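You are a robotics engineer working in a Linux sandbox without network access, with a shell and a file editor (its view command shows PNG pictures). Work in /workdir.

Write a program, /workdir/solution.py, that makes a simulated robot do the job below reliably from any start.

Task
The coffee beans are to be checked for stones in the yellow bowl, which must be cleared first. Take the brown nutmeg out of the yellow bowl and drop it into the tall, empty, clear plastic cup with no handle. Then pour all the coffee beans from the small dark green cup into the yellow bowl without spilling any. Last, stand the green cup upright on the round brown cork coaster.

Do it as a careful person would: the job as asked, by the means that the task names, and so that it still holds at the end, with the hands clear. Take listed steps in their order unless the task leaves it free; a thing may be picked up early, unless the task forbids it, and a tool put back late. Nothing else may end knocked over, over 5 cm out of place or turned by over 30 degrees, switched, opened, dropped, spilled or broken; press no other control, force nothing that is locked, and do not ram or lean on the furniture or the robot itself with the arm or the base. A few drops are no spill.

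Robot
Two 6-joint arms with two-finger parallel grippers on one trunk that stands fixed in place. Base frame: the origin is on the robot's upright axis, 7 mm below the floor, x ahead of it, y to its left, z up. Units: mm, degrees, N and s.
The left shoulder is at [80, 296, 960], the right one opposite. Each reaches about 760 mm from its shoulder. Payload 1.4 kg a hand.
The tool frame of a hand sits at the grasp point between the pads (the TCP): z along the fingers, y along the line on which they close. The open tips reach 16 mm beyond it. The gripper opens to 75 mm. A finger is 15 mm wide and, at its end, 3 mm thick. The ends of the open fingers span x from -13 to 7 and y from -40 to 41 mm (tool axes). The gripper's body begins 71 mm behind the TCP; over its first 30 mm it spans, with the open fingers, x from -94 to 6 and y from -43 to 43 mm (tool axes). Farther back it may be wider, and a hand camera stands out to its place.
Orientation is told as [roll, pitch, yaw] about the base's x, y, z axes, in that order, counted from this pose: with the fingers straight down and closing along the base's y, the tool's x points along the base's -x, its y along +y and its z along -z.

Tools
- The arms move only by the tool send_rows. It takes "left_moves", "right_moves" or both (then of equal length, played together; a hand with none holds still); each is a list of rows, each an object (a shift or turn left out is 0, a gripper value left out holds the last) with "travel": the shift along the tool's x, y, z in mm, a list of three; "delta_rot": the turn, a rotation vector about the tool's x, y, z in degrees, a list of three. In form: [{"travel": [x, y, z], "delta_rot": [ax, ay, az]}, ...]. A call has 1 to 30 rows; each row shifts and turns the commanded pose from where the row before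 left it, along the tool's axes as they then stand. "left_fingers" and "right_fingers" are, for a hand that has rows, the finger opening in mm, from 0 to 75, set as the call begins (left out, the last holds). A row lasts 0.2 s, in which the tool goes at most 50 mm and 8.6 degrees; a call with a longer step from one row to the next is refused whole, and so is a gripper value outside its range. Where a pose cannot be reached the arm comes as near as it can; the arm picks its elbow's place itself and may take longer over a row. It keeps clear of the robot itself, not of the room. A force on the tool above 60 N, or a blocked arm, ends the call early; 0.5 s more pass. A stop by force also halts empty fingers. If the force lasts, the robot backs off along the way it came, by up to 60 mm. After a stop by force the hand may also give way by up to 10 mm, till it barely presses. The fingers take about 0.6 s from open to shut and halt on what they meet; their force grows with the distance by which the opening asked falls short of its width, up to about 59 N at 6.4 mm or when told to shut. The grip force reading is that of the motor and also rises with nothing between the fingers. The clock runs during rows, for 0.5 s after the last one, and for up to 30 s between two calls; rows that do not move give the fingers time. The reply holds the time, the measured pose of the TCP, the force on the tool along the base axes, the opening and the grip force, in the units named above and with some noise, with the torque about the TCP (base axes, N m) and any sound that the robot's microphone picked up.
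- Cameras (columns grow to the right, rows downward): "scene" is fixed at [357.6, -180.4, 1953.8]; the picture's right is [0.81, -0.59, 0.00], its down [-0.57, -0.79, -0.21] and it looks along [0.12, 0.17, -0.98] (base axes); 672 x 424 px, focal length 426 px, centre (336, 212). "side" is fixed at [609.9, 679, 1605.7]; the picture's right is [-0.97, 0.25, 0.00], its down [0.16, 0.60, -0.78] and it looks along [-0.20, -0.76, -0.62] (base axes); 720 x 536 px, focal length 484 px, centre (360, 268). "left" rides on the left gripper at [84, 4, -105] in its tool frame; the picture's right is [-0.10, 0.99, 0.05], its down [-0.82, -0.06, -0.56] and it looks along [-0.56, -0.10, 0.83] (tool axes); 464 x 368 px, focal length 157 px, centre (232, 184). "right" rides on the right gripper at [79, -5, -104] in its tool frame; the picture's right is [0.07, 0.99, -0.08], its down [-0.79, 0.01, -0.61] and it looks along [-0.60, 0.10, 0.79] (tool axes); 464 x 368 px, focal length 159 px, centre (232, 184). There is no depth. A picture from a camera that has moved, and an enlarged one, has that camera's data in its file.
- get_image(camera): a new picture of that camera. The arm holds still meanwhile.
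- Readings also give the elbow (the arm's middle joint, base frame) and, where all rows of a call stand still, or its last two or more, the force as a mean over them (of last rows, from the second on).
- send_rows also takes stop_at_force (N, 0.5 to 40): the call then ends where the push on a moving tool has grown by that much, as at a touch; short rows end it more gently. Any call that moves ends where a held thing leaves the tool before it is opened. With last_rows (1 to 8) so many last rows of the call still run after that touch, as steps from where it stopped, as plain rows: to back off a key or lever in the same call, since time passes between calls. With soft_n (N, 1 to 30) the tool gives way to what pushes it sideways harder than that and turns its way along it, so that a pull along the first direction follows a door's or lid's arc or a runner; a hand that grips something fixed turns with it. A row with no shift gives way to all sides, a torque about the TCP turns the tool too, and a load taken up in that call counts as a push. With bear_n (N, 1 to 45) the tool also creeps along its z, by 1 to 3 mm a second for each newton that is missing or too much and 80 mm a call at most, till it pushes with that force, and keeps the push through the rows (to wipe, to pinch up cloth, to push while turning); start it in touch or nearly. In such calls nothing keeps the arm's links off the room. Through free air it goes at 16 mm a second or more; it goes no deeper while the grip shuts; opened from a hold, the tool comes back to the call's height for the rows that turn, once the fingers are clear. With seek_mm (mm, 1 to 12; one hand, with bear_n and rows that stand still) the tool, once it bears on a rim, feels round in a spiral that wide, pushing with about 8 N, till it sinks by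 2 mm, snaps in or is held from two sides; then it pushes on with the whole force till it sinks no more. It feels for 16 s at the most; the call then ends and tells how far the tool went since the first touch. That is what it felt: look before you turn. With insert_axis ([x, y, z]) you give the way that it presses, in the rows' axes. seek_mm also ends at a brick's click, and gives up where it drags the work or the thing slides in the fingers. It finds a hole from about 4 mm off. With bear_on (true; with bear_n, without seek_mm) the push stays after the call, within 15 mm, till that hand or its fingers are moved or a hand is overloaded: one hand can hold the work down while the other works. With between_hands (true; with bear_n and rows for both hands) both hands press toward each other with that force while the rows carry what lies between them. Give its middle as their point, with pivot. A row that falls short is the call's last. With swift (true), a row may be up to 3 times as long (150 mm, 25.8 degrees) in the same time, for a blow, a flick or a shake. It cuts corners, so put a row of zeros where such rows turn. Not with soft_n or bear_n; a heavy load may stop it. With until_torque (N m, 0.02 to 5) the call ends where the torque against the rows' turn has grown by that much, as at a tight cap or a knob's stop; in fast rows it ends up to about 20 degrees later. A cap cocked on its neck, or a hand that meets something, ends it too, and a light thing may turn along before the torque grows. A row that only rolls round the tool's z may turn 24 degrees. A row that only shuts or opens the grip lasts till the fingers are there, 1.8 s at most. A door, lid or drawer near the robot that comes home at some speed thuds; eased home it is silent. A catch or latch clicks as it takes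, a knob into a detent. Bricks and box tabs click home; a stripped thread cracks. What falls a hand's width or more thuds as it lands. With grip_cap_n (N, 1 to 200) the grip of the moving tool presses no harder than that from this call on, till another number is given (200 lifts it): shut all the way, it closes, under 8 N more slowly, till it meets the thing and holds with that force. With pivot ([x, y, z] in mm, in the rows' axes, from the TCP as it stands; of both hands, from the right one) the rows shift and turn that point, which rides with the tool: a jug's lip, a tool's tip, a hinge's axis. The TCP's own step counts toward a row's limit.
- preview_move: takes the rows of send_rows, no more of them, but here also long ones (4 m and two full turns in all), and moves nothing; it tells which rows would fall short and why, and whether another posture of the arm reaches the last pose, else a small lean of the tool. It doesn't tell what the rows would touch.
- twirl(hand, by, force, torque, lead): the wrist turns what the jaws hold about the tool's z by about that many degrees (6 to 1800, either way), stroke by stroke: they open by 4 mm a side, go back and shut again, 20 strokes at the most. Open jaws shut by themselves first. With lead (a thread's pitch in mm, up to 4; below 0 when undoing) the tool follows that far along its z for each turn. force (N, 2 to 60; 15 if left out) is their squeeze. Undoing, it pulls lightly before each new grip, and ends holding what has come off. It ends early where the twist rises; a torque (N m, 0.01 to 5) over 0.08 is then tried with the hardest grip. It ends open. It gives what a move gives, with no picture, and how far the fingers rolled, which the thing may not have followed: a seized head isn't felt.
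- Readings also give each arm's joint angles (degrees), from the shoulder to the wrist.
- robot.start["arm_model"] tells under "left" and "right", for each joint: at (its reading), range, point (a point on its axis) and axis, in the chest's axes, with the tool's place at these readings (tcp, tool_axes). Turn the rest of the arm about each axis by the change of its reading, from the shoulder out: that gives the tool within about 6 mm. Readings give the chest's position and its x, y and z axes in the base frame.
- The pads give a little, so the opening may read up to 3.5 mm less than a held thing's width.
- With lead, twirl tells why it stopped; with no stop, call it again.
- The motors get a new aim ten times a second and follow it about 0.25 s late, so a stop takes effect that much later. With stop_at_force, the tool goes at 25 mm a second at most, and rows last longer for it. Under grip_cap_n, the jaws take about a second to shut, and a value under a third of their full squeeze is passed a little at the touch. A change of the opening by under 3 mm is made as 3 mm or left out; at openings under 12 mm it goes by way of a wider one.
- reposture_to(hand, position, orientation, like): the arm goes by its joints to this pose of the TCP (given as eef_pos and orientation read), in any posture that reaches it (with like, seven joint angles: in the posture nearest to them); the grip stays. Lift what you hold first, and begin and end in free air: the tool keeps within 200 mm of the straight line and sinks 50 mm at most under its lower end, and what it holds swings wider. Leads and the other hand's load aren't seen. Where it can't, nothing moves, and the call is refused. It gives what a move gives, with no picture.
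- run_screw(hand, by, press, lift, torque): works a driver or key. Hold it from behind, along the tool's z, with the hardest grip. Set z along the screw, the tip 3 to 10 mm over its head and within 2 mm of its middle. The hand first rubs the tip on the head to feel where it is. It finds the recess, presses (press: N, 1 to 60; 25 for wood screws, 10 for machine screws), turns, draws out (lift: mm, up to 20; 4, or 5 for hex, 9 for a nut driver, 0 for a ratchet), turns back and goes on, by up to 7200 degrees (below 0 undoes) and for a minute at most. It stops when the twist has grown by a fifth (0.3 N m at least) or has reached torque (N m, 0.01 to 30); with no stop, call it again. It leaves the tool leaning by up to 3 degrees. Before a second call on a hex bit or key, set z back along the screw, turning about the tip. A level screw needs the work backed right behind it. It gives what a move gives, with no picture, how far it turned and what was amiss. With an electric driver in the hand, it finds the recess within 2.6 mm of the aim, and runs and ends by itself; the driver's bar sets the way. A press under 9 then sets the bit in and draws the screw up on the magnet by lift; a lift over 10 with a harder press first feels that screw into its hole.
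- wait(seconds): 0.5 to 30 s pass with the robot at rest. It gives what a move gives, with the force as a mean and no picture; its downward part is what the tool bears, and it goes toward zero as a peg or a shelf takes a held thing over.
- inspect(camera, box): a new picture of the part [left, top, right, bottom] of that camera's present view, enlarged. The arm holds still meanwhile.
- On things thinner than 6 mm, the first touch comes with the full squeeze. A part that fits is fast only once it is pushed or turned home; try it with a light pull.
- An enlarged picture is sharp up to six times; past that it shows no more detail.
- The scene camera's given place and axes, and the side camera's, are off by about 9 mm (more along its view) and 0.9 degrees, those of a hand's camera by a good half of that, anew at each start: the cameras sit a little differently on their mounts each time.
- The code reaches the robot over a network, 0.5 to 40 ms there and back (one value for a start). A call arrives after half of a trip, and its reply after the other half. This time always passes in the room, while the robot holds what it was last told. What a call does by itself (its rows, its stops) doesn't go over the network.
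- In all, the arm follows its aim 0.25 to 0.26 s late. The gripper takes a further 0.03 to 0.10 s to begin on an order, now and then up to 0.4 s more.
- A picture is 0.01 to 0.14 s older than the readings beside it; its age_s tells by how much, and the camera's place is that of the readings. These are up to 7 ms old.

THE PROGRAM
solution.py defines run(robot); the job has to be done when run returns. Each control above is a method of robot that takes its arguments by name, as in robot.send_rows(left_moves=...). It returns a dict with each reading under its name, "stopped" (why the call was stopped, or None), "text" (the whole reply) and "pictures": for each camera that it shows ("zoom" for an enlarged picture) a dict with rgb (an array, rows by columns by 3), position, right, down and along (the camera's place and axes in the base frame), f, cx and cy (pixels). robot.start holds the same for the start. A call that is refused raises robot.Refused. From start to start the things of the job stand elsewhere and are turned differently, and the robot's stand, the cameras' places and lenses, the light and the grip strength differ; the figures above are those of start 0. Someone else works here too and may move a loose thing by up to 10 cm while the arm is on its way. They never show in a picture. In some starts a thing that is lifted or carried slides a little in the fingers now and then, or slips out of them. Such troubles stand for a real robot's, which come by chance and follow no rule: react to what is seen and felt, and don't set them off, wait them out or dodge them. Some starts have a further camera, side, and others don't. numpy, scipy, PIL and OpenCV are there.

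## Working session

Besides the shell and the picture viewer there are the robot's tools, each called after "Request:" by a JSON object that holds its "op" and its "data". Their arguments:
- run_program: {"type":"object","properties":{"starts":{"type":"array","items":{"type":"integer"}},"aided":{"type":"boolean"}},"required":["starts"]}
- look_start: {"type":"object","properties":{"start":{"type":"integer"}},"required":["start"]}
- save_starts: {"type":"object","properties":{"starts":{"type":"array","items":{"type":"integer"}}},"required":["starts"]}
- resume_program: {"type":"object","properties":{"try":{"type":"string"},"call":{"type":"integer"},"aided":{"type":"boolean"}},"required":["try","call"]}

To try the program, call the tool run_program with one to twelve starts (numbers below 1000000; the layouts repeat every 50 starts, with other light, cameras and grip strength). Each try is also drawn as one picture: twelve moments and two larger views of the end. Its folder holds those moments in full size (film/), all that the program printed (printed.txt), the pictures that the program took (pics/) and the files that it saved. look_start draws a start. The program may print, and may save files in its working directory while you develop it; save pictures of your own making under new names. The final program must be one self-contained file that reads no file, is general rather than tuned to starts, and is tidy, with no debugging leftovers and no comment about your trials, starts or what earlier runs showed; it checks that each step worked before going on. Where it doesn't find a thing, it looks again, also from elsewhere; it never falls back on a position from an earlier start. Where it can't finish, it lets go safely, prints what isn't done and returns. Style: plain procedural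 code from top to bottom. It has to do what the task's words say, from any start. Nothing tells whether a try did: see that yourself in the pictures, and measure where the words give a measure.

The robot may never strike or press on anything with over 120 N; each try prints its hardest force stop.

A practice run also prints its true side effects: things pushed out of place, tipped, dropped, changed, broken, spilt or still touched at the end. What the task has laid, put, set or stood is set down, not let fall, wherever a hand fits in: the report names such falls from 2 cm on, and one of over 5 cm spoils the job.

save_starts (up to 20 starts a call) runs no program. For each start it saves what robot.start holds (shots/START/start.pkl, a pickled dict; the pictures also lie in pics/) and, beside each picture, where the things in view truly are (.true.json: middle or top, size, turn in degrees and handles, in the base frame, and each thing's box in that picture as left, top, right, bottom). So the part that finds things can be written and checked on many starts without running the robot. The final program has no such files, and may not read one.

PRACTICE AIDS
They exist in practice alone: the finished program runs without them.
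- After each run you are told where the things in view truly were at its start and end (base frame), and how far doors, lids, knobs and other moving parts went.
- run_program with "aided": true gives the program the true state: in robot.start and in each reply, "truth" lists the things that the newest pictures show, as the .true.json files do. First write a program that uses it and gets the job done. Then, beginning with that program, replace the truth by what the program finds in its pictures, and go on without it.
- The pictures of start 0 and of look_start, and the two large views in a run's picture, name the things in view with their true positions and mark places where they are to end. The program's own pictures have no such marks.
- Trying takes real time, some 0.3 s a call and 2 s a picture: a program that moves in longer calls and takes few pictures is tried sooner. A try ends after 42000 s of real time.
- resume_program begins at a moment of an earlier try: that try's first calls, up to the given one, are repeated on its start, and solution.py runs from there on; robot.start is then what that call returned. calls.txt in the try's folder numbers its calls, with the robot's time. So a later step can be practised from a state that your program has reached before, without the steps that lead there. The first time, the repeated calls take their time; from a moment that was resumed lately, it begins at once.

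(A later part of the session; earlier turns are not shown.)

View /workdir/dev/m.png

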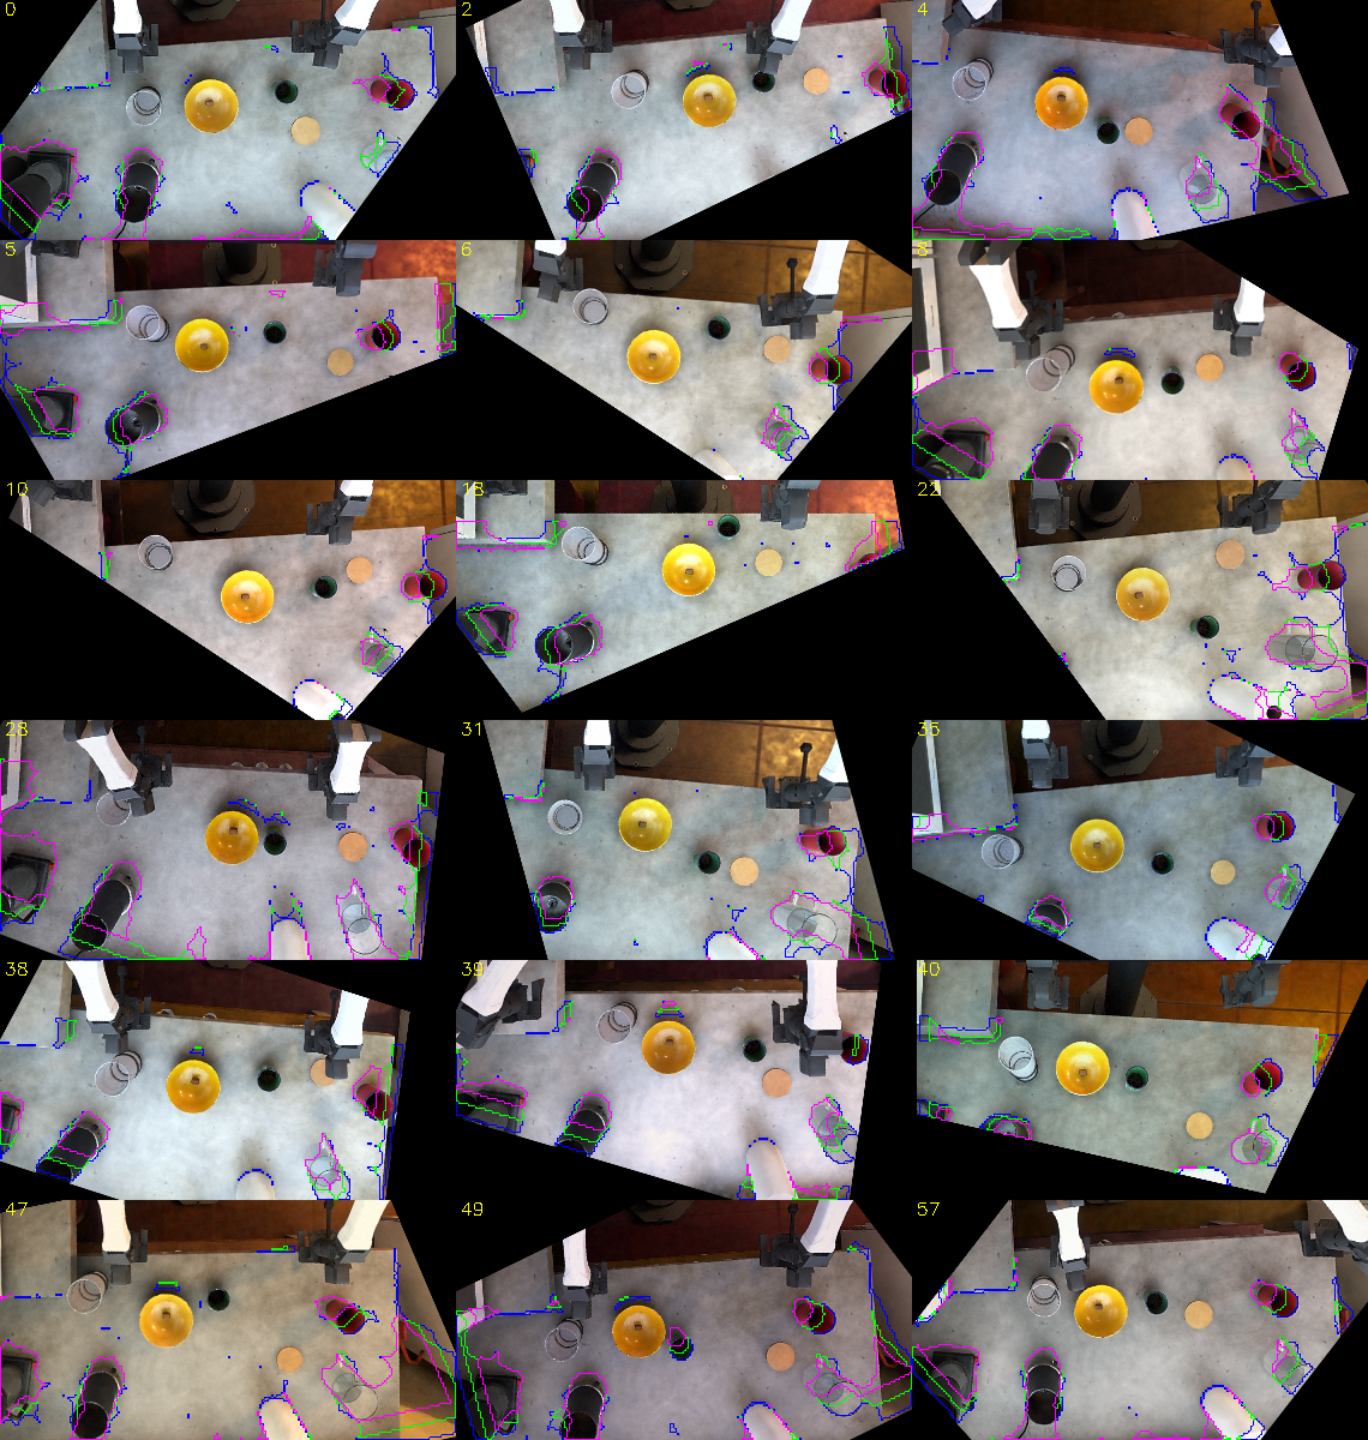

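```bash
cd /workdir/dev; ls -la; cat kin.py
```

```text
total 37020
drwxr-xr-x 2 agent agent     4096 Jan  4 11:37 .
drwxr-xr-x 7 agent agent     4096 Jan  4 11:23 ..
-rw-r--r-- 1 agent agent    10451 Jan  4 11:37 act.py
-rw-r--r-- 1 agent agent 27367307 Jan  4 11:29 calib.pkl
-rw-r--r-- 1 agent agent     2231 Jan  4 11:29 calib.py
-rw-r--r-- 1 agent agent      457 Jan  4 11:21 common.py
-rw-r--r-- 1 agent agent     2294 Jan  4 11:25 e2.py
-rw-r--r-- 1 agent agent     2346 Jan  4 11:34 e3.py
-rw-r--r-- 1 agent agent     2315 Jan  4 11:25 exp_base.py
-rw-r--r-- 1 agent agent     3956 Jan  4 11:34 harness.py
-rw-r--r-- 1 agent agent     4797 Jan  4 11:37 kin.py
-rw-r--r-- 1 agent agent  2584812 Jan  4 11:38 m.png
-rw-r--r-- 1 agent agent  3861280 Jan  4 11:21 m0.png
-rw-r--r-- 1 agent agent  3981304 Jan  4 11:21 m1.png
-rw-r--r-- 1 agent agent      615 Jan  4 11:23 mont.py
-rw-r--r-- 1 agent agent      850 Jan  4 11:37 off.py
-rw-r--r-- 1 agent agent     5842 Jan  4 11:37 plan.py
-rw-r--r-- 1 agent agent     2909 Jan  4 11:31 search.py
-rw-r--r-- 1 agent agent      833 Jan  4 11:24 shape.py
-rw-r--r-- 1 agent agent     1392 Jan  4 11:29 stats.py
-rw-r--r-- 1 agent agent      514 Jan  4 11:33 t2.py
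-rw-r--r-- 1 agent agent      948 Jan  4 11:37 t3.py
-rw-r--r-- 1 agent agent     1404 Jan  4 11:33 t_scene.py
-rw-r--r-- 1 agent agent    12086 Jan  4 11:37 vis.py
import numpy as np
import cv2
from scipy import ndimage
from scipy.optimize import least_squares
from scipy.spatial.transform import Rotation

UP = np.array([0.0, 0.0, 1.0])
FINGERS_DOWN = np.diag([-1.0, 1.0, -1.0])
HANDS = ("left", "right")


def unit(vector):
    return vector / np.linalg.norm(vector)


def angle_between(a, b):
    return np.degrees(np.arccos(np.clip(unit(a) @ unit(b), -1, 1)))


def turn(vector):
    """Rotation matrix of a rotation vector in degrees."""
    return Rotation.from_rotvec(np.asarray(vector, float), degrees=True).as_matrix()


def turn_of(matrix):
    """Rotation vector in degrees of a rotation matrix."""
    return Rotation.from_matrix(matrix).as_rotvec(degrees=True)


def attitude(heading, lean, roll=0.0):
    """Tool axes: fingers down, rolled about themselves, leant forward, then turned to the heading."""
    return turn([0, 0, heading]) @ turn([0, -lean, 0]) @ turn([0, 0, roll]) @ FINGERS_DOWN


def read_pose(reply, hand):
    axes = Rotation.from_euler("xyz", reply[hand + "_orientation"], degrees=True).as_matrix() @ FINGERS_DOWN
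    return np.array(reply[hand + "_eef_pos"], float), axes


def build_arm(start, hand):
    """Link lengths, joint zeros and joint ranges of one arm, from the robot's own model."""
    model = start["arm_model"][hand]
    used = [i for i, axis in enumerate(model["axis"]) if any(axis)]
    chest = np.array(start["chest position"], float)
    point = np.array(model["point"], float)[used] + chest
    axis = np.array(model["axis"], float)[used]
    tcp, axes = np.array(model["tcp"], float) + chest, np.array(model["tool_axes"], float).T
    wrist = point[5] + axis[5] * ((point[4] - point[5]) @ axis[5])
    ahead = np.cross(axis[1], UP)
    chain = [point[1], point[2], point[3], wrist]
    arm = {
        "base": np.array([point[0][0], point[0][1], point[1][2]]),
        "shoulder": (point[1] - point[0]) @ ahead,
        "links": [np.linalg.norm(np.cross(b - a, axis[1])) for a, b in zip(chain, chain[1:])],
        "wrist": axes.T @ (wrist - tcp),
        "sign": np.sign([axis[0][2], 1, 1, 1, axis[4] @ np.cross(axes[:, 2], axis[1]), axis[5] @ axes[:, 2]]),
        "zero": np.zeros(6),
        "range": np.array(model["range"], float)[used],
    }
    arm["zero"] = np.array(model["at"], float)[used] - solve_arm(arm, tcp, axes)[0]
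    return arm


def solve_arm(arm, tcp, axes):
    """Joint angles, spare reach in mm, and the places of elbow, forearm's end, wrist and wrist motor for tool poses."""
    upper, fore, neck = arm["links"]
    wrist = tcp + axes @ arm["wrist"]
    offset = wrist - arm["base"]
    swing = np.arctan2(offset[..., 1], offset[..., 0])
    ahead = np.stack([np.cos(swing), np.sin(swing), 0 * swing], -1)
    side = np.cross(UP, ahead)
    along = axes[..., 2]
    pitch = np.arctan2(-along[..., 2], (along * ahead).sum(-1)) + np.pi / 2
    splay = np.arcsin(np.clip((along * side).sum(-1), -1, 1))
    neck_way = ahead * np.sin(pitch)[..., None] + UP * np.cos(pitch)[..., None]
    hinge = np.cross(side, neck_way)
    roll = np.arctan2(-(axes[..., 1] * hinge).sum(-1), (axes[..., 0] * hinge).sum(-1))
    cuff = wrist - neck * neck_way
    shoulder = arm["base"] + arm["shoulder"] * ahead
    out, high = ((cuff - shoulder) * ahead).sum(-1), (cuff - shoulder)[..., 2]
    span = np.hypot(out, high)
    bend = np.arccos(np.clip((span ** 2 - upper ** 2 - fore ** 2) / (2 * upper * fore), -1, 1))
    lift = np.arctan2(out, high) - np.arctan2(fore * np.sin(bend), upper + fore * np.cos(bend))
    elbow = shoulder + upper * (ahead * np.sin(lift)[..., None] + UP * np.cos(lift)[..., None])
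    angles = np.degrees(np.stack([swing, lift, bend, pitch - lift - bend, splay, roll], -1))
    return angles * arm["sign"] + arm["zero"], upper + fore - span, np.stack([elbow, cuff, wrist, wrist - 52 * hinge], -2)


def tool_pose(arm, angles):
    """Tool poses for rows of joint angles; the inverse of solve_arm."""
    swing, lift, bend, tip, splay, roll = np.radians((np.atleast_2d(angles) - arm["zero"]) * arm["sign"]).T
    slopes = np.cumsum([lift, bend, tip], 0).T
    out, high = arm["shoulder"] + np.sin(slopes) @ arm["links"], np.cos(slopes) @ arm["links"]
    wrist = arm["base"] + np.stack([out * np.cos(swing), out * np.sin(swing), high], -1)
    neck = Rotation.from_euler("ZY", np.stack([swing, slopes[:, 2]], -1))
    axes = (neck * Rotation.from_euler("XZ", np.stack([-splay, roll], -1))).as_matrix()
    return wrist - axes @ arm["wrist"], axes


def arm_slack(arm, tcp, axes):
    """How far tool poses are from the arm's limits (degrees of a joint or mm of reach); below 0 is out of reach."""
    angles, spare, _ = solve_arm(arm, tcp, axes)
    ends = np.minimum(angles - arm["range"][:, 0], arm["range"][:, 1] - angles).min(-1)
    return np.minimum(ends, spare)
```

```bash
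cd /workdir/dev; cat vis.py
```

```text
# ---------------------------------------------------------------- pictures

CIRCLE = np.array([[np.cos(a), np.sin(a), 0.0] for a in np.linspace(0, 2 * np.pi, 48, endpoint=False)])
PROFILES = {
    "bowl": [(85.0, 60.0), (78.0, 45.0), (69.5, 30.0), (59.0, 15.0), (36.0, 0.0)],
    "cup": [(35.2, 65.0), (36.0, 63.3), (28.7, 0.0)],
    "coaster": [(45.0, 6.0), (45.0, 4.0)],
}
SIZE_SPREAD = {"bowl": 0.01, "cup": 0.015, "coaster": 0.06}
SHAKER_RINGS = [(44.0, 50.0), (41.0, 3.0)]
SHAKER_TOP = (50.0, 151.0)
BOWL_FLOOR = 4.0
COASTER_TOP = 6.0
MAP_STEP = 8.0
MAP_CELLS = np.stack(np.meshgrid(np.arange(200, 1000, MAP_STEP), np.arange(-760, 760, MAP_STEP), indexing="ij"), -1)


def body(profile):
    """Points on the surface of a round thing, counted from the middle of its foot."""
    return np.vstack([CIRCLE * radius + UP * height for radius, height in profile])


def camera_axes(picture):
    return np.array([picture["right"], picture["down"], picture["along"]], float)


def project(picture, points):
    """Pixel positions (column, row) of points in the base frame."""
    seen = (np.asarray(points, float) - picture["position"]) @ camera_axes(picture).T
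    return picture["f"] * seen[..., :2] / np.maximum(seen[..., 2:], 10.0) + [picture["cx"] - 0.5, picture["cy"] - 0.5]


def rays(picture, pixels):
    flat = (np.asarray(pixels, float) - [picture["cx"] - 0.5, picture["cy"] - 0.5]) / picture["f"]
    return picture["along"] + flat @ camera_axes(picture)[:2]


def on_level(picture, pixels, height):
    """Where the pixels' rays meet a level plane; rays that miss it end far away."""
    way = rays(picture, pixels)
    drop = max(picture["position"][2] - height, 5.0)
    return picture["position"] + way * drop / np.maximum(-way[..., 2:], 1e-4)


def pixel_grid(picture):
    rows, columns = picture["rgb"].shape[:2]
    return np.dstack(np.meshgrid(np.arange(columns), np.arange(rows)))


def in_picture(picture, pixels, border=0):
    rows, columns = picture["rgb"].shape[:2]
    return ((pixels >= border) & (pixels <= [columns - 1 - border, rows - 1 - border])).all(-1)


def sample(image, pixels):
    """An image's values at pixel positions, 0 outside it."""
    return ndimage.map_coordinates(image, [pixels[..., 1], pixels[..., 0]], order=1)


def in_work_area(points):
    return (points[..., 0] > 280) & (points[..., 0] < 880) & (np.abs(points[..., 1]) < 680)


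def true_colours(picture, table):
    """Hue, saturation and brightness after taking out the colour cast that the grey counter shows."""
    smooth = cv2.GaussianBlur(picture["rgb"].astype(np.float32), (0, 0), 0.7)
    spots = on_level(picture, pixel_grid(picture), table)
    greys = smooth[in_work_area(spots) & (spots[..., 0] > 380)]
    greys = greys[(greys.max(1) < 245) & (greys.min(1) > 80) & (greys.min(1) > 0.7 * greys.max(1))]
    cast = np.median(greys / greys.mean(1, keepdims=True), 0) if len(greys) > 500 else np.ones(3)
    return cv2.cvtColor((smooth * cast.min() / cast / 255).astype(np.float32), cv2.COLOR_RGB2HSV)


def colour_masks(picture, name, table):
    """The pixels that may belong to a thing, and those that have its typical colour."""
    hue, strength, light = np.moveaxis(picture["hsv"], -1, 0)
    if name == "cup":
        green = (hue > 72) & (hue < 175) & (strength > 0.24) & (strength * light > 0.03)
        blue_rim = (hue >= 175) & (hue < 260) & (strength > 0.24) & (light < 0.6)
        way = rays(picture, pixel_grid(picture))
        from_above = -way[..., 2] > 1.2 * np.hypot(way[..., 0], way[..., 1])
        to_green = cv2.distanceTransform(1 - cv2.medianBlur(green.astype(np.uint8), 5), cv2.DIST_L2, 3)
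        near = to_green < 50 * picture["f"] / max(picture["position"][2] - table, 100.0)
        beans = (light < 0.24) & from_above & near & ~picture["hidden"]
        return green | blue_rim | beans, green
    if name == "coaster":
        tan = (hue > 15) & (hue < 58) & (strength > 0.26) & (light > 0.42)
        return tan, tan & (strength < 0.65)
    yellow = (hue > 15) & (hue < 64) & (strength > 0.36) & (strength * light > 0.2)
    return yellow, yellow & (strength > 0.62)


def blobs(mask, least):
    """Outer contours of a mask's patches, largest first."""
    mask = cv2.medianBlur(mask.astype(np.uint8), 3)
    contours = cv2.findContours(mask, cv2.RETR_EXTERNAL, cv2.CHAIN_APPROX_NONE)[0]
    return sorted((c[:, 0] for c in contours if cv2.contourArea(c) >= least), key=cv2.contourArea, reverse=True)


def hull_area(pixels):
    return cv2.contourArea(cv2.convexHull(pixels.astype(np.float32)))


def hull_mask(picture, pixels):
    corners = cv2.convexHull(np.clip(np.round(pixels), -9999, 9999).astype(np.int32))
    return cv2.fillConvexPoly(np.zeros(picture["rgb"].shape[:2], np.uint8), corners, 1) > 0


def outside_by(pixels, shape):
    """How far pixels lie outside the convex outline of other pixels."""
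    hull = shape[cv2.convexHull(shape.astype(np.float32), returnPoints=False)[:, 0]].astype(float)
    edges = np.roll(hull, -1, 0) - hull
    normals = np.stack([edges[:, 1], -edges[:, 0]], 1) / (np.linalg.norm(edges, axis=1, keepdims=True) + 1e-9)
    return (pixels @ normals.T - (hull * normals).sum(1)).max(1)


def placed(profile, pose):
    """Surface points of a round thing whose pose is the middle of its foot and the way its axis points."""
    axis = unit(pose[3:])
    across = unit(np.cross(axis, [0.6, 0.8, 0.0]))
    return pose[:3] + body(profile) @ np.array([across, np.cross(axis, across), axis])


def fit_outline(picture, name, contour, axis, axis_spread):
    """Fit a round thing to a contour. Gives its pose, how much of its outline is matched, and the fit's linear model."""
    edge = contour[(outside_by(contour, contour) > -1.2) & in_picture(picture, contour, 2)].astype(float)
    if len(edge) < 12:
        return None
    edge = edge[::max(1, len(edge) // 70)]
    way = rays(picture, (contour.min(0) + contour.max(0)) / 2)
    depth = 400.0
    for _ in range(4):
        pose = np.r_[picture["position"] + way * depth - axis * PROFILES[name][0][1] / 2, axis]
        depth *= np.sqrt(hull_area(project(picture, placed(PROFILES[name], pose))) / hull_area(contour))
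    noise = np.hypot(0.5, 0.4 * picture["f"] / max(depth, 50.0))

    def misfit(change):
        gaps = outside_by(edge, project(picture, placed(PROFILES[name], pose + change))) + 0.5
        return np.r_[gaps / noise, change[3:] / axis_spread]

    scale = [1, 1, 1, 0.02, 0.02, 0.02]
    fit = least_squares(misfit, np.zeros(6), loss="soft_l1", x_scale=scale, max_nfev=25, ftol=1e-3)
    fit = least_squares(misfit, fit.x, loss="cauchy", x_scale=scale, max_nfev=15, ftol=1e-3)
    gaps = fit.fun[:-3]
    good = np.abs(gaps) < 2.5
    slopes = np.stack([(misfit(fit.x + step)[:-3] - gaps) / step.sum() for step in np.diag(scale) * 0.05], 1)
    shape = project(picture, placed(PROFILES[name], pose + fit.x))
    around = contour[np.abs(outside_by(contour, shape) + 0.5) < 3.5 * noise]
    length = cv2.arcLength(cv2.convexHull(shape.astype(np.float32)), True)
    weight = np.sqrt(8 / max(good.sum(), 8))
    return {"pose": pose + fit.x, "eye": picture["position"],
            "match": 1.1 * len(around) / length, "fill": hull_area(contour) / hull_area(shape),
            "gaps": gaps[good] * weight, "slopes": slopes[good] * weight}


def coloured_patches(picture, name, table):
    """Contours of the larger patches that have a thing's colour."""
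    possible, typical = colour_masks(picture, name, table)
    joined = cv2.morphologyEx(possible.astype(np.uint8), cv2.MORPH_CLOSE, np.ones((3, 3), np.uint8))
    share = {"cup": 0.15, "bowl": 0.3, "coaster": 0.7}[name]
    return [contour for contour in blobs(joined, 60)[:14] if typical[hull_mask(picture, contour)].mean() > share]


def sight(picture, name, table, doubt):
    """Find the bowl, the cup or the coaster standing on the counter; doubt is the camera's error in mm and radians."""
    best = None
    for contour in coloured_patches(picture, name, table):
        spots = on_level(picture, contour, table)
        if not in_work_area(spots).any():
            continue
        fit = fit_outline(picture, name, contour, UP, 0.03)
        if fit is None or not in_work_area(fit["pose"]) or fit["match"] < 0.55 or not 0.7 < fit["fill"] < 1.15:
            continue
        away = fit["pose"][:3] - picture["position"]
        leeway = 8 + doubt[0] + doubt[1] * np.hypot(*away[:2]) + (0.08 + 1.5 * SIZE_SPREAD[name]) * abs(away[2])
        if abs(fit["pose"][2] - table) < leeway and angle_between(fit["pose"][3:], UP) < 15:
            if best is None or fit["match"] > best["match"]:
                best = fit
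    return best


def sight_shaker(picture, table):
    """Find the clear cup by the two dark rings round its lower part. Gives the middle of its foot and a score."""
    grey = cv2.GaussianBlur(picture["rgb"].astype(np.float32).mean(2), (0, 0), 0.6)
    size = 2 * int(6 * picture["f"] / max(picture["position"][2] - table, 150.0)) + 3
    around = cv2.morphologyEx(grey, cv2.MORPH_CLOSE, cv2.getStructuringElement(cv2.MORPH_ELLIPSE, (size, size)))
    plain = cv2.medianBlur(picture["hsv"][..., 1], 5) < 0.3
    lines = np.clip(1 - grey / (around + 1) - 0.03, 0, 0.3) / 0.3 * (around > 70) * plain
    rings = body(SHAKER_RINGS)[::2]
    spots = np.stack(np.meshgrid(np.arange(300, 800, 3.0), np.arange(-670, 670, 3.0), table), -1).reshape(-1, 3)
    scores = np.concatenate([sample(lines, project(picture, part[:, None] + rings)).reshape(len(part), 2, -1).mean(2)
                             for part in np.array_split(spots, 8)])
    scores = np.sqrt(scores.prod(1))
    return spots[scores.argmax()], scores.max(), spots, scores


# ---------------------------------------------------------------- the estimate of where things and cameras are

SLOTS = {"table": slice(0, 1), "bowl": slice(1, 4), "cup": slice(4, 7), "coaster": slice(7, 10),
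         "scene": slice(10, 16), "side": slice(16, 22), "left": slice(22, 28), "right": slice(28, 34)}


def first_belief(shoulder_height):
    """Mean and covariance of the counter's height, each round thing's x, y and size, and each camera's turn and shift."""
    mean, spread = np.zeros(34), np.zeros(34)
    mean[0], spread[0] = shoulder_height - 80, 10
    for name in PROFILES:
        mean[SLOTS[name]], spread[SLOTS[name]] = [550, 0, 1], [500, 500, SIZE_SPREAD[name]]
    for camera in ("scene", "side"):
        spread[SLOTS[camera]] = [0.7, 0.7, 0.7, 8, 8, 14]
    for hand in HANDS:
        spread[SLOTS[hand]] = [3, 3, 3, 8, 8, 8]
    return mean, np.diag(spread ** 2)


def corrected(picture, error, pivot):
    """The picture with its camera turned about the pivot and shifted by the camera's error."""
    twist = turn(error[:3])
    right, down, along = camera_axes(picture) @ twist.T
    position = pivot + twist @ (picture["position"] - pivot) + error[3:]
    return dict(picture, position=position, right=right, down=down, along=along)


def fuse(mean, covariance, camera, pivot, sightings, heights):
    """Update the estimate with one picture's sightings. Gives mean, covariance and how badly they disagreed."""
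    before = mean[SLOTS[camera]]
    root = np.linalg.cholesky(covariance)

    def misfit(steps):
        state = mean + root @ steps
        error = state[SLOTS[camera]]
        back = turn(before[:3]) @ turn(error[:3]).T
        parts = [steps]
        for name, fit in sightings.items():
            x, y, size = state[SLOTS[name]]
            foot = back @ (np.array([x, y, state[0] + heights[name]]) - pivot - error[3:]) + pivot + before[3:]
            pose = np.r_[fit["eye"] + (foot - fit["eye"]) / size, back @ UP * np.linalg.norm(fit["pose"][3:])]
            gaps = fit["gaps"] + fit["slopes"] @ (pose - fit["pose"])
            parts.append(gaps - 0.6 * gaps.mean())  # an outline that is too wide all round says little
        return np.concatenate(parts)

    fit = least_squares(misfit, np.zeros(len(mean)), method="lm", max_nfev=400, ftol=1e-4)
    return mean + root @ fit.x, root @ np.linalg.inv(fit.jac.T @ fit.jac) @ root.T, 2 * fit.cost
```

```bash
cd /workdir/dev; cat act.py; cat plan.py
```

```text
# ---------------------------------------------------------------- moving

FINGER_TIP = np.array([7.0, 1.0, 16.0])  # a shut finger's corner nearest the hand camera, in tool axes


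def table_height(job):
    return job["mean"][0]


def hand_pose(job, hand):
    """Where the tool truly is, as far as the cameras tell."""
    error = job["mean"][SLOTS[hand]]
    tcp, axes = read_pose(job["reply"], hand)
    return tcp + error[3:], turn(error[:3]) @ axes


def as_read(job, hand, tcp, axes):
    """The readings that go with true tool poses."""
    error = job["mean"][SLOTS[hand]]
    return tcp - error[3:], turn(error[:3]).T @ axes


def slack(job, hand, tcp, axes):
    return arm_slack(job["arms"][hand], *as_read(job, hand, tcp, axes))


def opening(job, hand):
    return job["reply"][hand + "_width"]


def straight(start, goal, mm=30.0, degrees=6.0):
    """Poses along a straight line, no farther apart than given."""
    twist = turn_of(start[1].T @ goal[1])
    count = int(max(np.linalg.norm(goal[0] - start[0]) / mm, np.linalg.norm(twist) / degrees)) + 1
    return [(start[0] + (goal[0] - start[0]) * k / count, start[1] @ turn(twist * k / count)) for k in range(1, count + 1)]


def send(job, hand, aims, **options):
    """Lead the motors' aim through poses given as readings. Tells whether it got through unstopped."""
    steps = []
    for aim in aims:
        steps += straight(steps[-1] if steps else job["aims"][hand], aim, 45.0, 8.0)
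    for first in range(0, len(steps), 30):
        rows = []
        for tcp, axes in steps[first:first + 30]:
            last_tcp, last_axes = job["aims"][hand]
            rows.append({"travel": (last_axes.T @ (tcp - last_tcp)).tolist(), "delta_rot": turn_of(last_axes.T @ axes).tolist()})
            job["aims"][hand] = (tcp, axes)
        reply = job["reply"] = job["robot"].send_rows(**{hand + "_moves": rows}, **options)
        if reply["stopped"] or "out of reach" in reply["text"]:
            job["aims"][hand] = read_pose(reply, hand)
        if reply["stopped"]:
            return False
    return True


def follow(job, hand, poses, **options):
    return send(job, hand, [as_read(job, hand, *pose) for pose in poses], **options)


def move(job, hand, tcp, axes, mm=30.0, degrees=6.0, **options):
    return send(job, hand, straight(job["aims"][hand], as_read(job, hand, tcp, axes), mm, degrees), **options)


def settle(job, hand, tcp, axes, within=2.0):
    """Work off what friction and sag leave between the tool and its goal."""
    for _ in range(4):
        miss = tcp - hand_pose(job, hand)[0]
        aim = (job["aims"][hand][0] + 0.8 * miss, as_read(job, hand, tcp, axes)[1])
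        if np.linalg.norm(miss) < within or np.linalg.norm(aim[0] - as_read(job, hand, tcp, axes)[0]) > 16:
            break
        if arm_slack(job["arms"][hand], *aim) < 0.3 or not send(job, hand, [aim]):
            break
    return np.linalg.norm(tcp - hand_pose(job, hand)[0])


def set_fingers(job, hand, width, force=200, rows=2):
    send(job, hand, [job["aims"][hand]] * rows, **{hand + "_fingers": width}, grip_cap_n=force)
    return opening(job, hand)


# ---------------------------------------------------------------- looking

def hand_shadow(job, hand, picture):
    """The pixels of a hand camera that its own gripper covers, with a margin."""
    tcp, axes = hand_pose(job, hand)
    half = opening(job, hand) / 2
    finger = np.array([[9, -2, 18], [9, 5, 18], [-8, -2, 18], [-8, 5, 18], [9, -2, -58], [9, 32, -45], [-95, -2, -48], [-95, 32, -48]])
    slide = np.array([[x, y, z] for x in (9, -95) for y in (-half - 32, half + 32) for z in (-54, -70)])
    parts = [(finger + [0, half, 0]) * [1, side, 1] for side in (-1, 1)] + [slide]
    return np.any([hull_mask(picture, project(picture, tcp + part @ axes.T)) for part in parts], 0)


def located(job, camera, raw):
    """A picture with its camera's place corrected by what is known of its errors."""
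    pivot = raw["position"]
    if camera in HANDS:
        pivot, axes = read_pose(job["reply"], camera)
        raw = dict(raw, position=raw["position"] + axes @ job["mounts"][camera])
    return dict(corrected(raw, job["mean"][SLOTS[camera]], pivot), pivot=pivot)


def shoot(job, camera, around=None):
    """A new picture as the camera gives it: the whole view, or enlarged round some points."""
    robot = job["robot"]
    if around is not None:
        view = robot.start["pictures"][camera]
        if camera in HANDS:
            (old_tcp, old_axes), (tcp, axes) = read_pose(robot.start, camera), read_pose(job["reply"], camera)
            view = corrected(view, np.r_[turn_of(axes @ old_axes.T), tcp - old_tcp], old_tcp)
        pixels = project(located(job, camera, view), around)
        full = np.array(view["rgb"].shape[1::-1], float)
        size = full * max((np.ptp(pixels, axis=0) / full).max(), 1 / 6)
        if size[0] < 0.9 * full[0]:
            corner = np.clip((pixels.min(0) + pixels.max(0) - size) / 2, 0, full - size)
            return robot.inspect(camera=camera, box=[int(v) for v in np.r_[corner, corner + size]])["pictures"]["zoom"]
    return robot.get_image(camera=camera)["pictures"][camera]


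def prepared(job, camera, raw):
    picture = located(job, camera, raw)
    picture["hsv"] = true_colours(picture, table_height(job))
    picture["hidden"] = hand_shadow(job, camera, picture) if camera in HANDS else np.zeros(raw["rgb"].shape[:2], bool)
    return picture


def foot(job, name):
    """The middle of the bowl's, the cup's or the coaster's foot."""
    return np.r_[job["mean"][SLOTS[name]][:2], table_height(job) + job["heights"][name]]


def loosened(covariance, slot, spreads):
    extra = np.zeros(len(covariance))
    extra[SLOTS[slot]] = np.square(spreads)
    return covariance + np.diag(extra)


def look(job, camera, around=None, names=("bowl", "cup", "coaster")):
    """Take a picture and update the estimate from it. Gives the located picture, with the names of what it shows."""
    raw = shoot(job, camera, around)
    covariance = job["covariance"]
    if camera in HANDS:
        tcp, axes = read_pose(job["reply"], camera)
        gone = np.linalg.norm(tcp - job["looked_from"][camera][0])
        turned = np.linalg.norm(turn_of(axes.T @ job["looked_from"][camera][1]))
        drift = np.repeat([0.1 + 0.002 * gone + 0.025 * turned, 0.7 + 0.02 * gone + 0.07 * turned], 3)
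        covariance = loosened(covariance, camera, drift)
        job["looked_from"][camera] = (tcp, axes)
    spread = np.sqrt(np.diag(covariance))
    doubt = (3 * spread[SLOTS[camera]][5] + 2 * spread[0], 3 * np.radians(spread[SLOTS[camera]][:2].max()))
    picture = prepared(job, camera, raw)
    sightings = {name: sight(picture, name, table_height(job) + job["heights"][name], doubt) for name in names}
    sightings = {name: fit for name, fit in sightings.items() if fit}
    for name in sightings:
        covariance = loosened(covariance, name, [1.5, 1.5, 0.002])
    job["covariance"] = covariance
    if sightings:
        results = [fuse(job["mean"], covariance, camera, picture["pivot"], sightings, job["heights"])]
        if results[0][2] > 25:  # the picture disagrees with the estimate: see whether things were moved
            for moved in [[name] for name in sightings] + [list(sightings)]:
                free = sum(loosened(0 * covariance, name, [80, 80, 0]) for name in moved) + covariance
                mean, after, cost = fuse(job["mean"], free, camera, picture["pivot"], sightings, job["heights"])
                results.append((mean, after, cost + 14 * len(moved)))
        job["mean"], job["covariance"], _ = min(results, key=lambda result: result[2])
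    job["known"].update(sightings)
    return dict(picture, **located(job, camera, raw), shows=sightings)


def find_tip(picture, other, expected):
    """A fingertip's pixel in a picture, given another in which that finger stands elsewhere; None if unclear."""
    grey, behind = (cv2.GaussianBlur(p["rgb"].astype(np.float32).mean(2), (0, 0), 0.8) + 8 for p in (picture, other))
    ratio = grey / behind
    ratio /= np.median(ratio[:len(ratio) // 4])
    reach = 0.13 * picture["f"]
    window = (np.abs(pixel_grid(picture) - expected - [0, reach / 2]) < [reach, 1.5 * reach]).all(-1)
    patches = blobs(window & (ratio < 0.72), 0.05 * reach ** 2)
    if not patches:
        return None
    top = patches[0][patches[0][:, 1] <= patches[0][:, 1].min() + 1]
    tip = np.array([top[:, 0].mean(), top[:, 1].min() - 0.5])
    backdrop = sample(behind, tip + CIRCLE[:, :2] * 0.15 * reach)
    return tip if backdrop.min() > 75 and np.abs(tip - expected).max() < 0.9 * reach else None


def calibrate_mount(job, hand):
    """Find how the hand camera sits from where it sees the fingertips, shut and open. Tells whether it could."""
    tcp, axes = hand_pose(job, hand)
    frame = tcp + np.array([[7, -58, 16], [7, 58, 16]]) @ axes.T
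    set_fingers(job, hand, 0)
    shut = located(job, hand, shoot(job, hand, frame))
    half = set_fingers(job, hand, 75) / 2
    wide = located(job, hand, shoot(job, hand, frame))
    tcp, axes = hand_pose(job, hand)
    tips = tcp + ((FINGER_TIP + [0, half, 0]) * [[1, -1, 1], [1, 0, 1], [1, 1, 1]]) @ axes.T
    pairs = ((wide, shut), (shut, wide), (wide, shut))
    found = [find_tip(*pair, pixel) for pair, pixel in zip(pairs, project(wide, tips))]
    if any(tip is None for tip in found):
        return False
    fit = least_squares(lambda shift: (project(wide, tips - axes @ shift) - found).ravel(), np.zeros(3))
    if np.abs(fit.fun).max() > 0.009 * wide["f"] or np.linalg.norm(fit.x) > 18:
        return False
    job["mounts"][hand] = job["mounts"][hand] + fit.x
    return True


def new_job(robot):
    """Everything that the steps share: the arms, their aims, the last reply and the estimate."""
    arms = {hand: build_arm(robot.start, hand) for hand in HANDS}
    poses = {hand: read_pose(robot.start, hand) for hand in HANDS}
    mean, covariance = first_belief(arms["left"]["base"][2])
    return {"robot": robot, "reply": robot.start, "arms": arms, "aims": dict(poses), "looked_from": dict(poses),
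            "mounts": {hand: np.zeros(3) for hand in HANDS}, "mean": mean, "covariance": covariance,
            "heights": {name: 0.0 for name in PROFILES}, "known": set(), "shaker": None, "clutter": []}


def heading_to(job, hand, point):
    way = point - job["arms"][hand]["base"]
    return np.degrees(np.arctan2(way[1], way[0]))


# ---------------------------------------------------------------- keeping clear of things

def hand_balls(width):
    """The gripper and its camera as balls: x, y, z in tool axes, and radius."""
    half = width / 2
    finger = [(1, half + 1, 11, 6), (-3, half + 4, -20, 10), (-33, half + 4, -27, 10)]
    finger += [(x, half + 16, -52, 9) for x in (-2, -30, -58, -85)]
    slide = [(x, y, -75, 13) for x in (-82, -44, -6) for y in (-31, 0, 31)] + [(-76, 0, -92, 16)]
    motor = [(-44, 0, z, 32) for z in (-105, -135)]
    camera = [(x, 0, -112, 9) for x in (0, 20, 40, 60)] + [(90, 0, -113, 18)]
    return np.array(finger + [(x, -y, z, r) for x, y, z, r in finger] + slide + motor + camera, float)


def cup_balls(held):
    """The held cup's rim, waist and foot as balls in tool axes; held is its pose in tool axes."""
    points = placed([(34.0, 63.0), (30.5, 32.0), (27.0, 2.0)], held)[::4]
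    return np.c_[points, np.full(len(points), 2.0)]


def robot_balls(job, hand, tcp, axes, balls):
    """Middles and radii of the tool's balls and of the wrist and forearm, for true tool poses."""
    joints = solve_arm(job["arms"][hand], *as_read(job, hand, tcp, axes))[2] + job["mean"][SLOTS[hand]][3:]
    elbow, cuff, wrist, motor = np.moveaxis(joints, -2, 0)
    arm = np.stack([wrist, motor, cuff, 0.7 * cuff + 0.3 * elbow, 0.35 * cuff + 0.65 * elbow, elbow], -2)
    tool = tcp[..., None, :] + balls[:, :3] @ np.swapaxes(axes, -1, -2)
    return np.concatenate([tool, arm], -2), np.r_[balls[:, 3], 40, 42, 48, 48, 48, 48]


def rise_over(gap, radii, top):
    """How high balls must be to clear an edge that is top high and gap away to the side."""
    return np.where(gap < radii, top + np.sqrt(np.maximum(radii ** 2 - np.maximum(gap, 0) ** 2, 0)), 0)


def lift_needed(job, middles, radii, margin, ignore=()):
    """By how much sets of balls must rise to keep the margin from the things; below 0 they are clear."""
    def away(point):
        return np.linalg.norm(middles[..., :2] - point[:2], axis=-1)

    padded = radii + margin
    least = np.broadcast_to(radii + min(margin, 5), middles.shape[:-1])
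    rim, top = PROFILES["bowl"][0]
    out = away(foot(job, "bowl"))
    wall_radii, wall_heights = np.array(PROFILES["bowl"][::-1]).T
    inside = np.interp(out + 0.7 * padded, wall_radii - BOWL_FLOOR, np.maximum(wall_heights, BOWL_FLOOR)) + 0.7 * padded
    least = np.maximum(least, np.maximum(inside * (out < rim), rise_over(np.abs(out - rim), padded, top + 1)))
    posts = {"shaker": (job["shaker"], *SHAKER_TOP), "cup": (foot(job, "cup"), 36.0, 65.0 + job["heights"]["cup"]),
             "coaster": (foot(job, "coaster"), 48.0, COASTER_TOP - margin + min(margin, 5))}
    for name, (middle, radius, top) in posts.items():
        if name not in ignore and middle is not None:
            least = np.maximum(least, rise_over(away(middle) - radius, padded, top))
    cells = np.clip(np.round((middles[..., :2] - MAP_CELLS[0, 0]) / MAP_STEP).astype(int), 0, np.array(MAP_CELLS.shape[:2]) - 1)
    for top, gaps in job["clutter"]:
        least = np.maximum(least, rise_over(gaps[cells[..., 0], cells[..., 1]], padded, top))
    return (least + table_height(job) - middles[..., 2]).max(-1)


def clearance(job, hand, tcp, axes, balls, ignore=()):
    """The widest of some margins that each pose keeps from the things; below 0 it touches one."""
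    middles, radii = robot_balls(job, hand, tcp, axes, balls)
    result = np.full(tcp.shape[:-1], -20.0)
    for margin in (-6, 0, 6, 12, 20, 30):
        result[lift_needed(job, middles, radii, margin, ignore) <= 0] = margin
    return result


def map_clutter(job, picture):
    """For some heights, how far each cell of the counter is from anything else that may stand that high."""
    table = table_height(job)
    _, strength, light = np.moveaxis(picture["hsv"], -1, 0)
    level = np.log(light + 0.05)
    edges = np.hypot(cv2.Sobel(level, -1, 1, 0), cv2.Sobel(level, -1, 0, 1)) > 0.36
    bare = (strength < 0.3) & (light > 0.24) & ~edges
    known = [foot(job, name) + body(np.add(profile, [14, 0])) for name, profile in PROFILES.items()]
    if job["shaker"] is not None:
        known.append(job["shaker"] + body(np.add(SHAKER_RINGS + [SHAKER_TOP], [16, 0])))
    for hand in HANDS:
        middles, radii = robot_balls(job, hand, *hand_pose(job, hand), hand_balls(75))
        known.append((middles[:, None] + CIRCLE[::4] * (radii[:, None, None] + 35)).reshape(-1, 3))
    known = np.any([hull_mask(picture, project(picture, points)) for points in known], 0)
    per_mm = picture["f"] / (picture["position"][2] - table)
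    other = np.zeros(bare.shape, np.uint8)
    for contour in blobs(~bare & ~known, 0):
        if np.ptp(contour, axis=0).max() > 32 * per_mm:
            other |= hull_mask(picture, contour) & ~bare & ~known
    other = cv2.morphologyEx(other, cv2.MORPH_CLOSE, cv2.getStructuringElement(cv2.MORPH_ELLIPSE, (int(60 * per_mm) | 1,) * 2))

    def at(mask, height):
        points = np.dstack([MAP_CELLS, np.full(MAP_CELLS.shape[:2], table + height)])
        return sample(mask.astype(np.float32), project(picture, points)) > 0.5

    # The counter's front edge is the straight line that best parts bare counter from what is nearer the robot.
    votes = np.where(at(bare, 0), -1, at(~bare & ~known, 0)) * (MAP_CELLS[..., 1] > foot(job, "bowl")[1] - 200)
    fronts = [MAP_CELLS @ [1, slope] < x for slope in np.arange(-0.2, 0.21, 0.025) for x in range(240, 560, 10)]
    standing = ~ndimage.binary_dilation(max(fronts, key=lambda front: votes[front].sum()), iterations=3)
    layers = []
    for height in (10, 40, 70, 100, 130, 190):
        standing &= at(other, height)
        if standing.any():
            layers.append((height + (30 if height < 130 else 60), ndimage.distance_transform_edt(~standing) * MAP_STEP))
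    return layers
```

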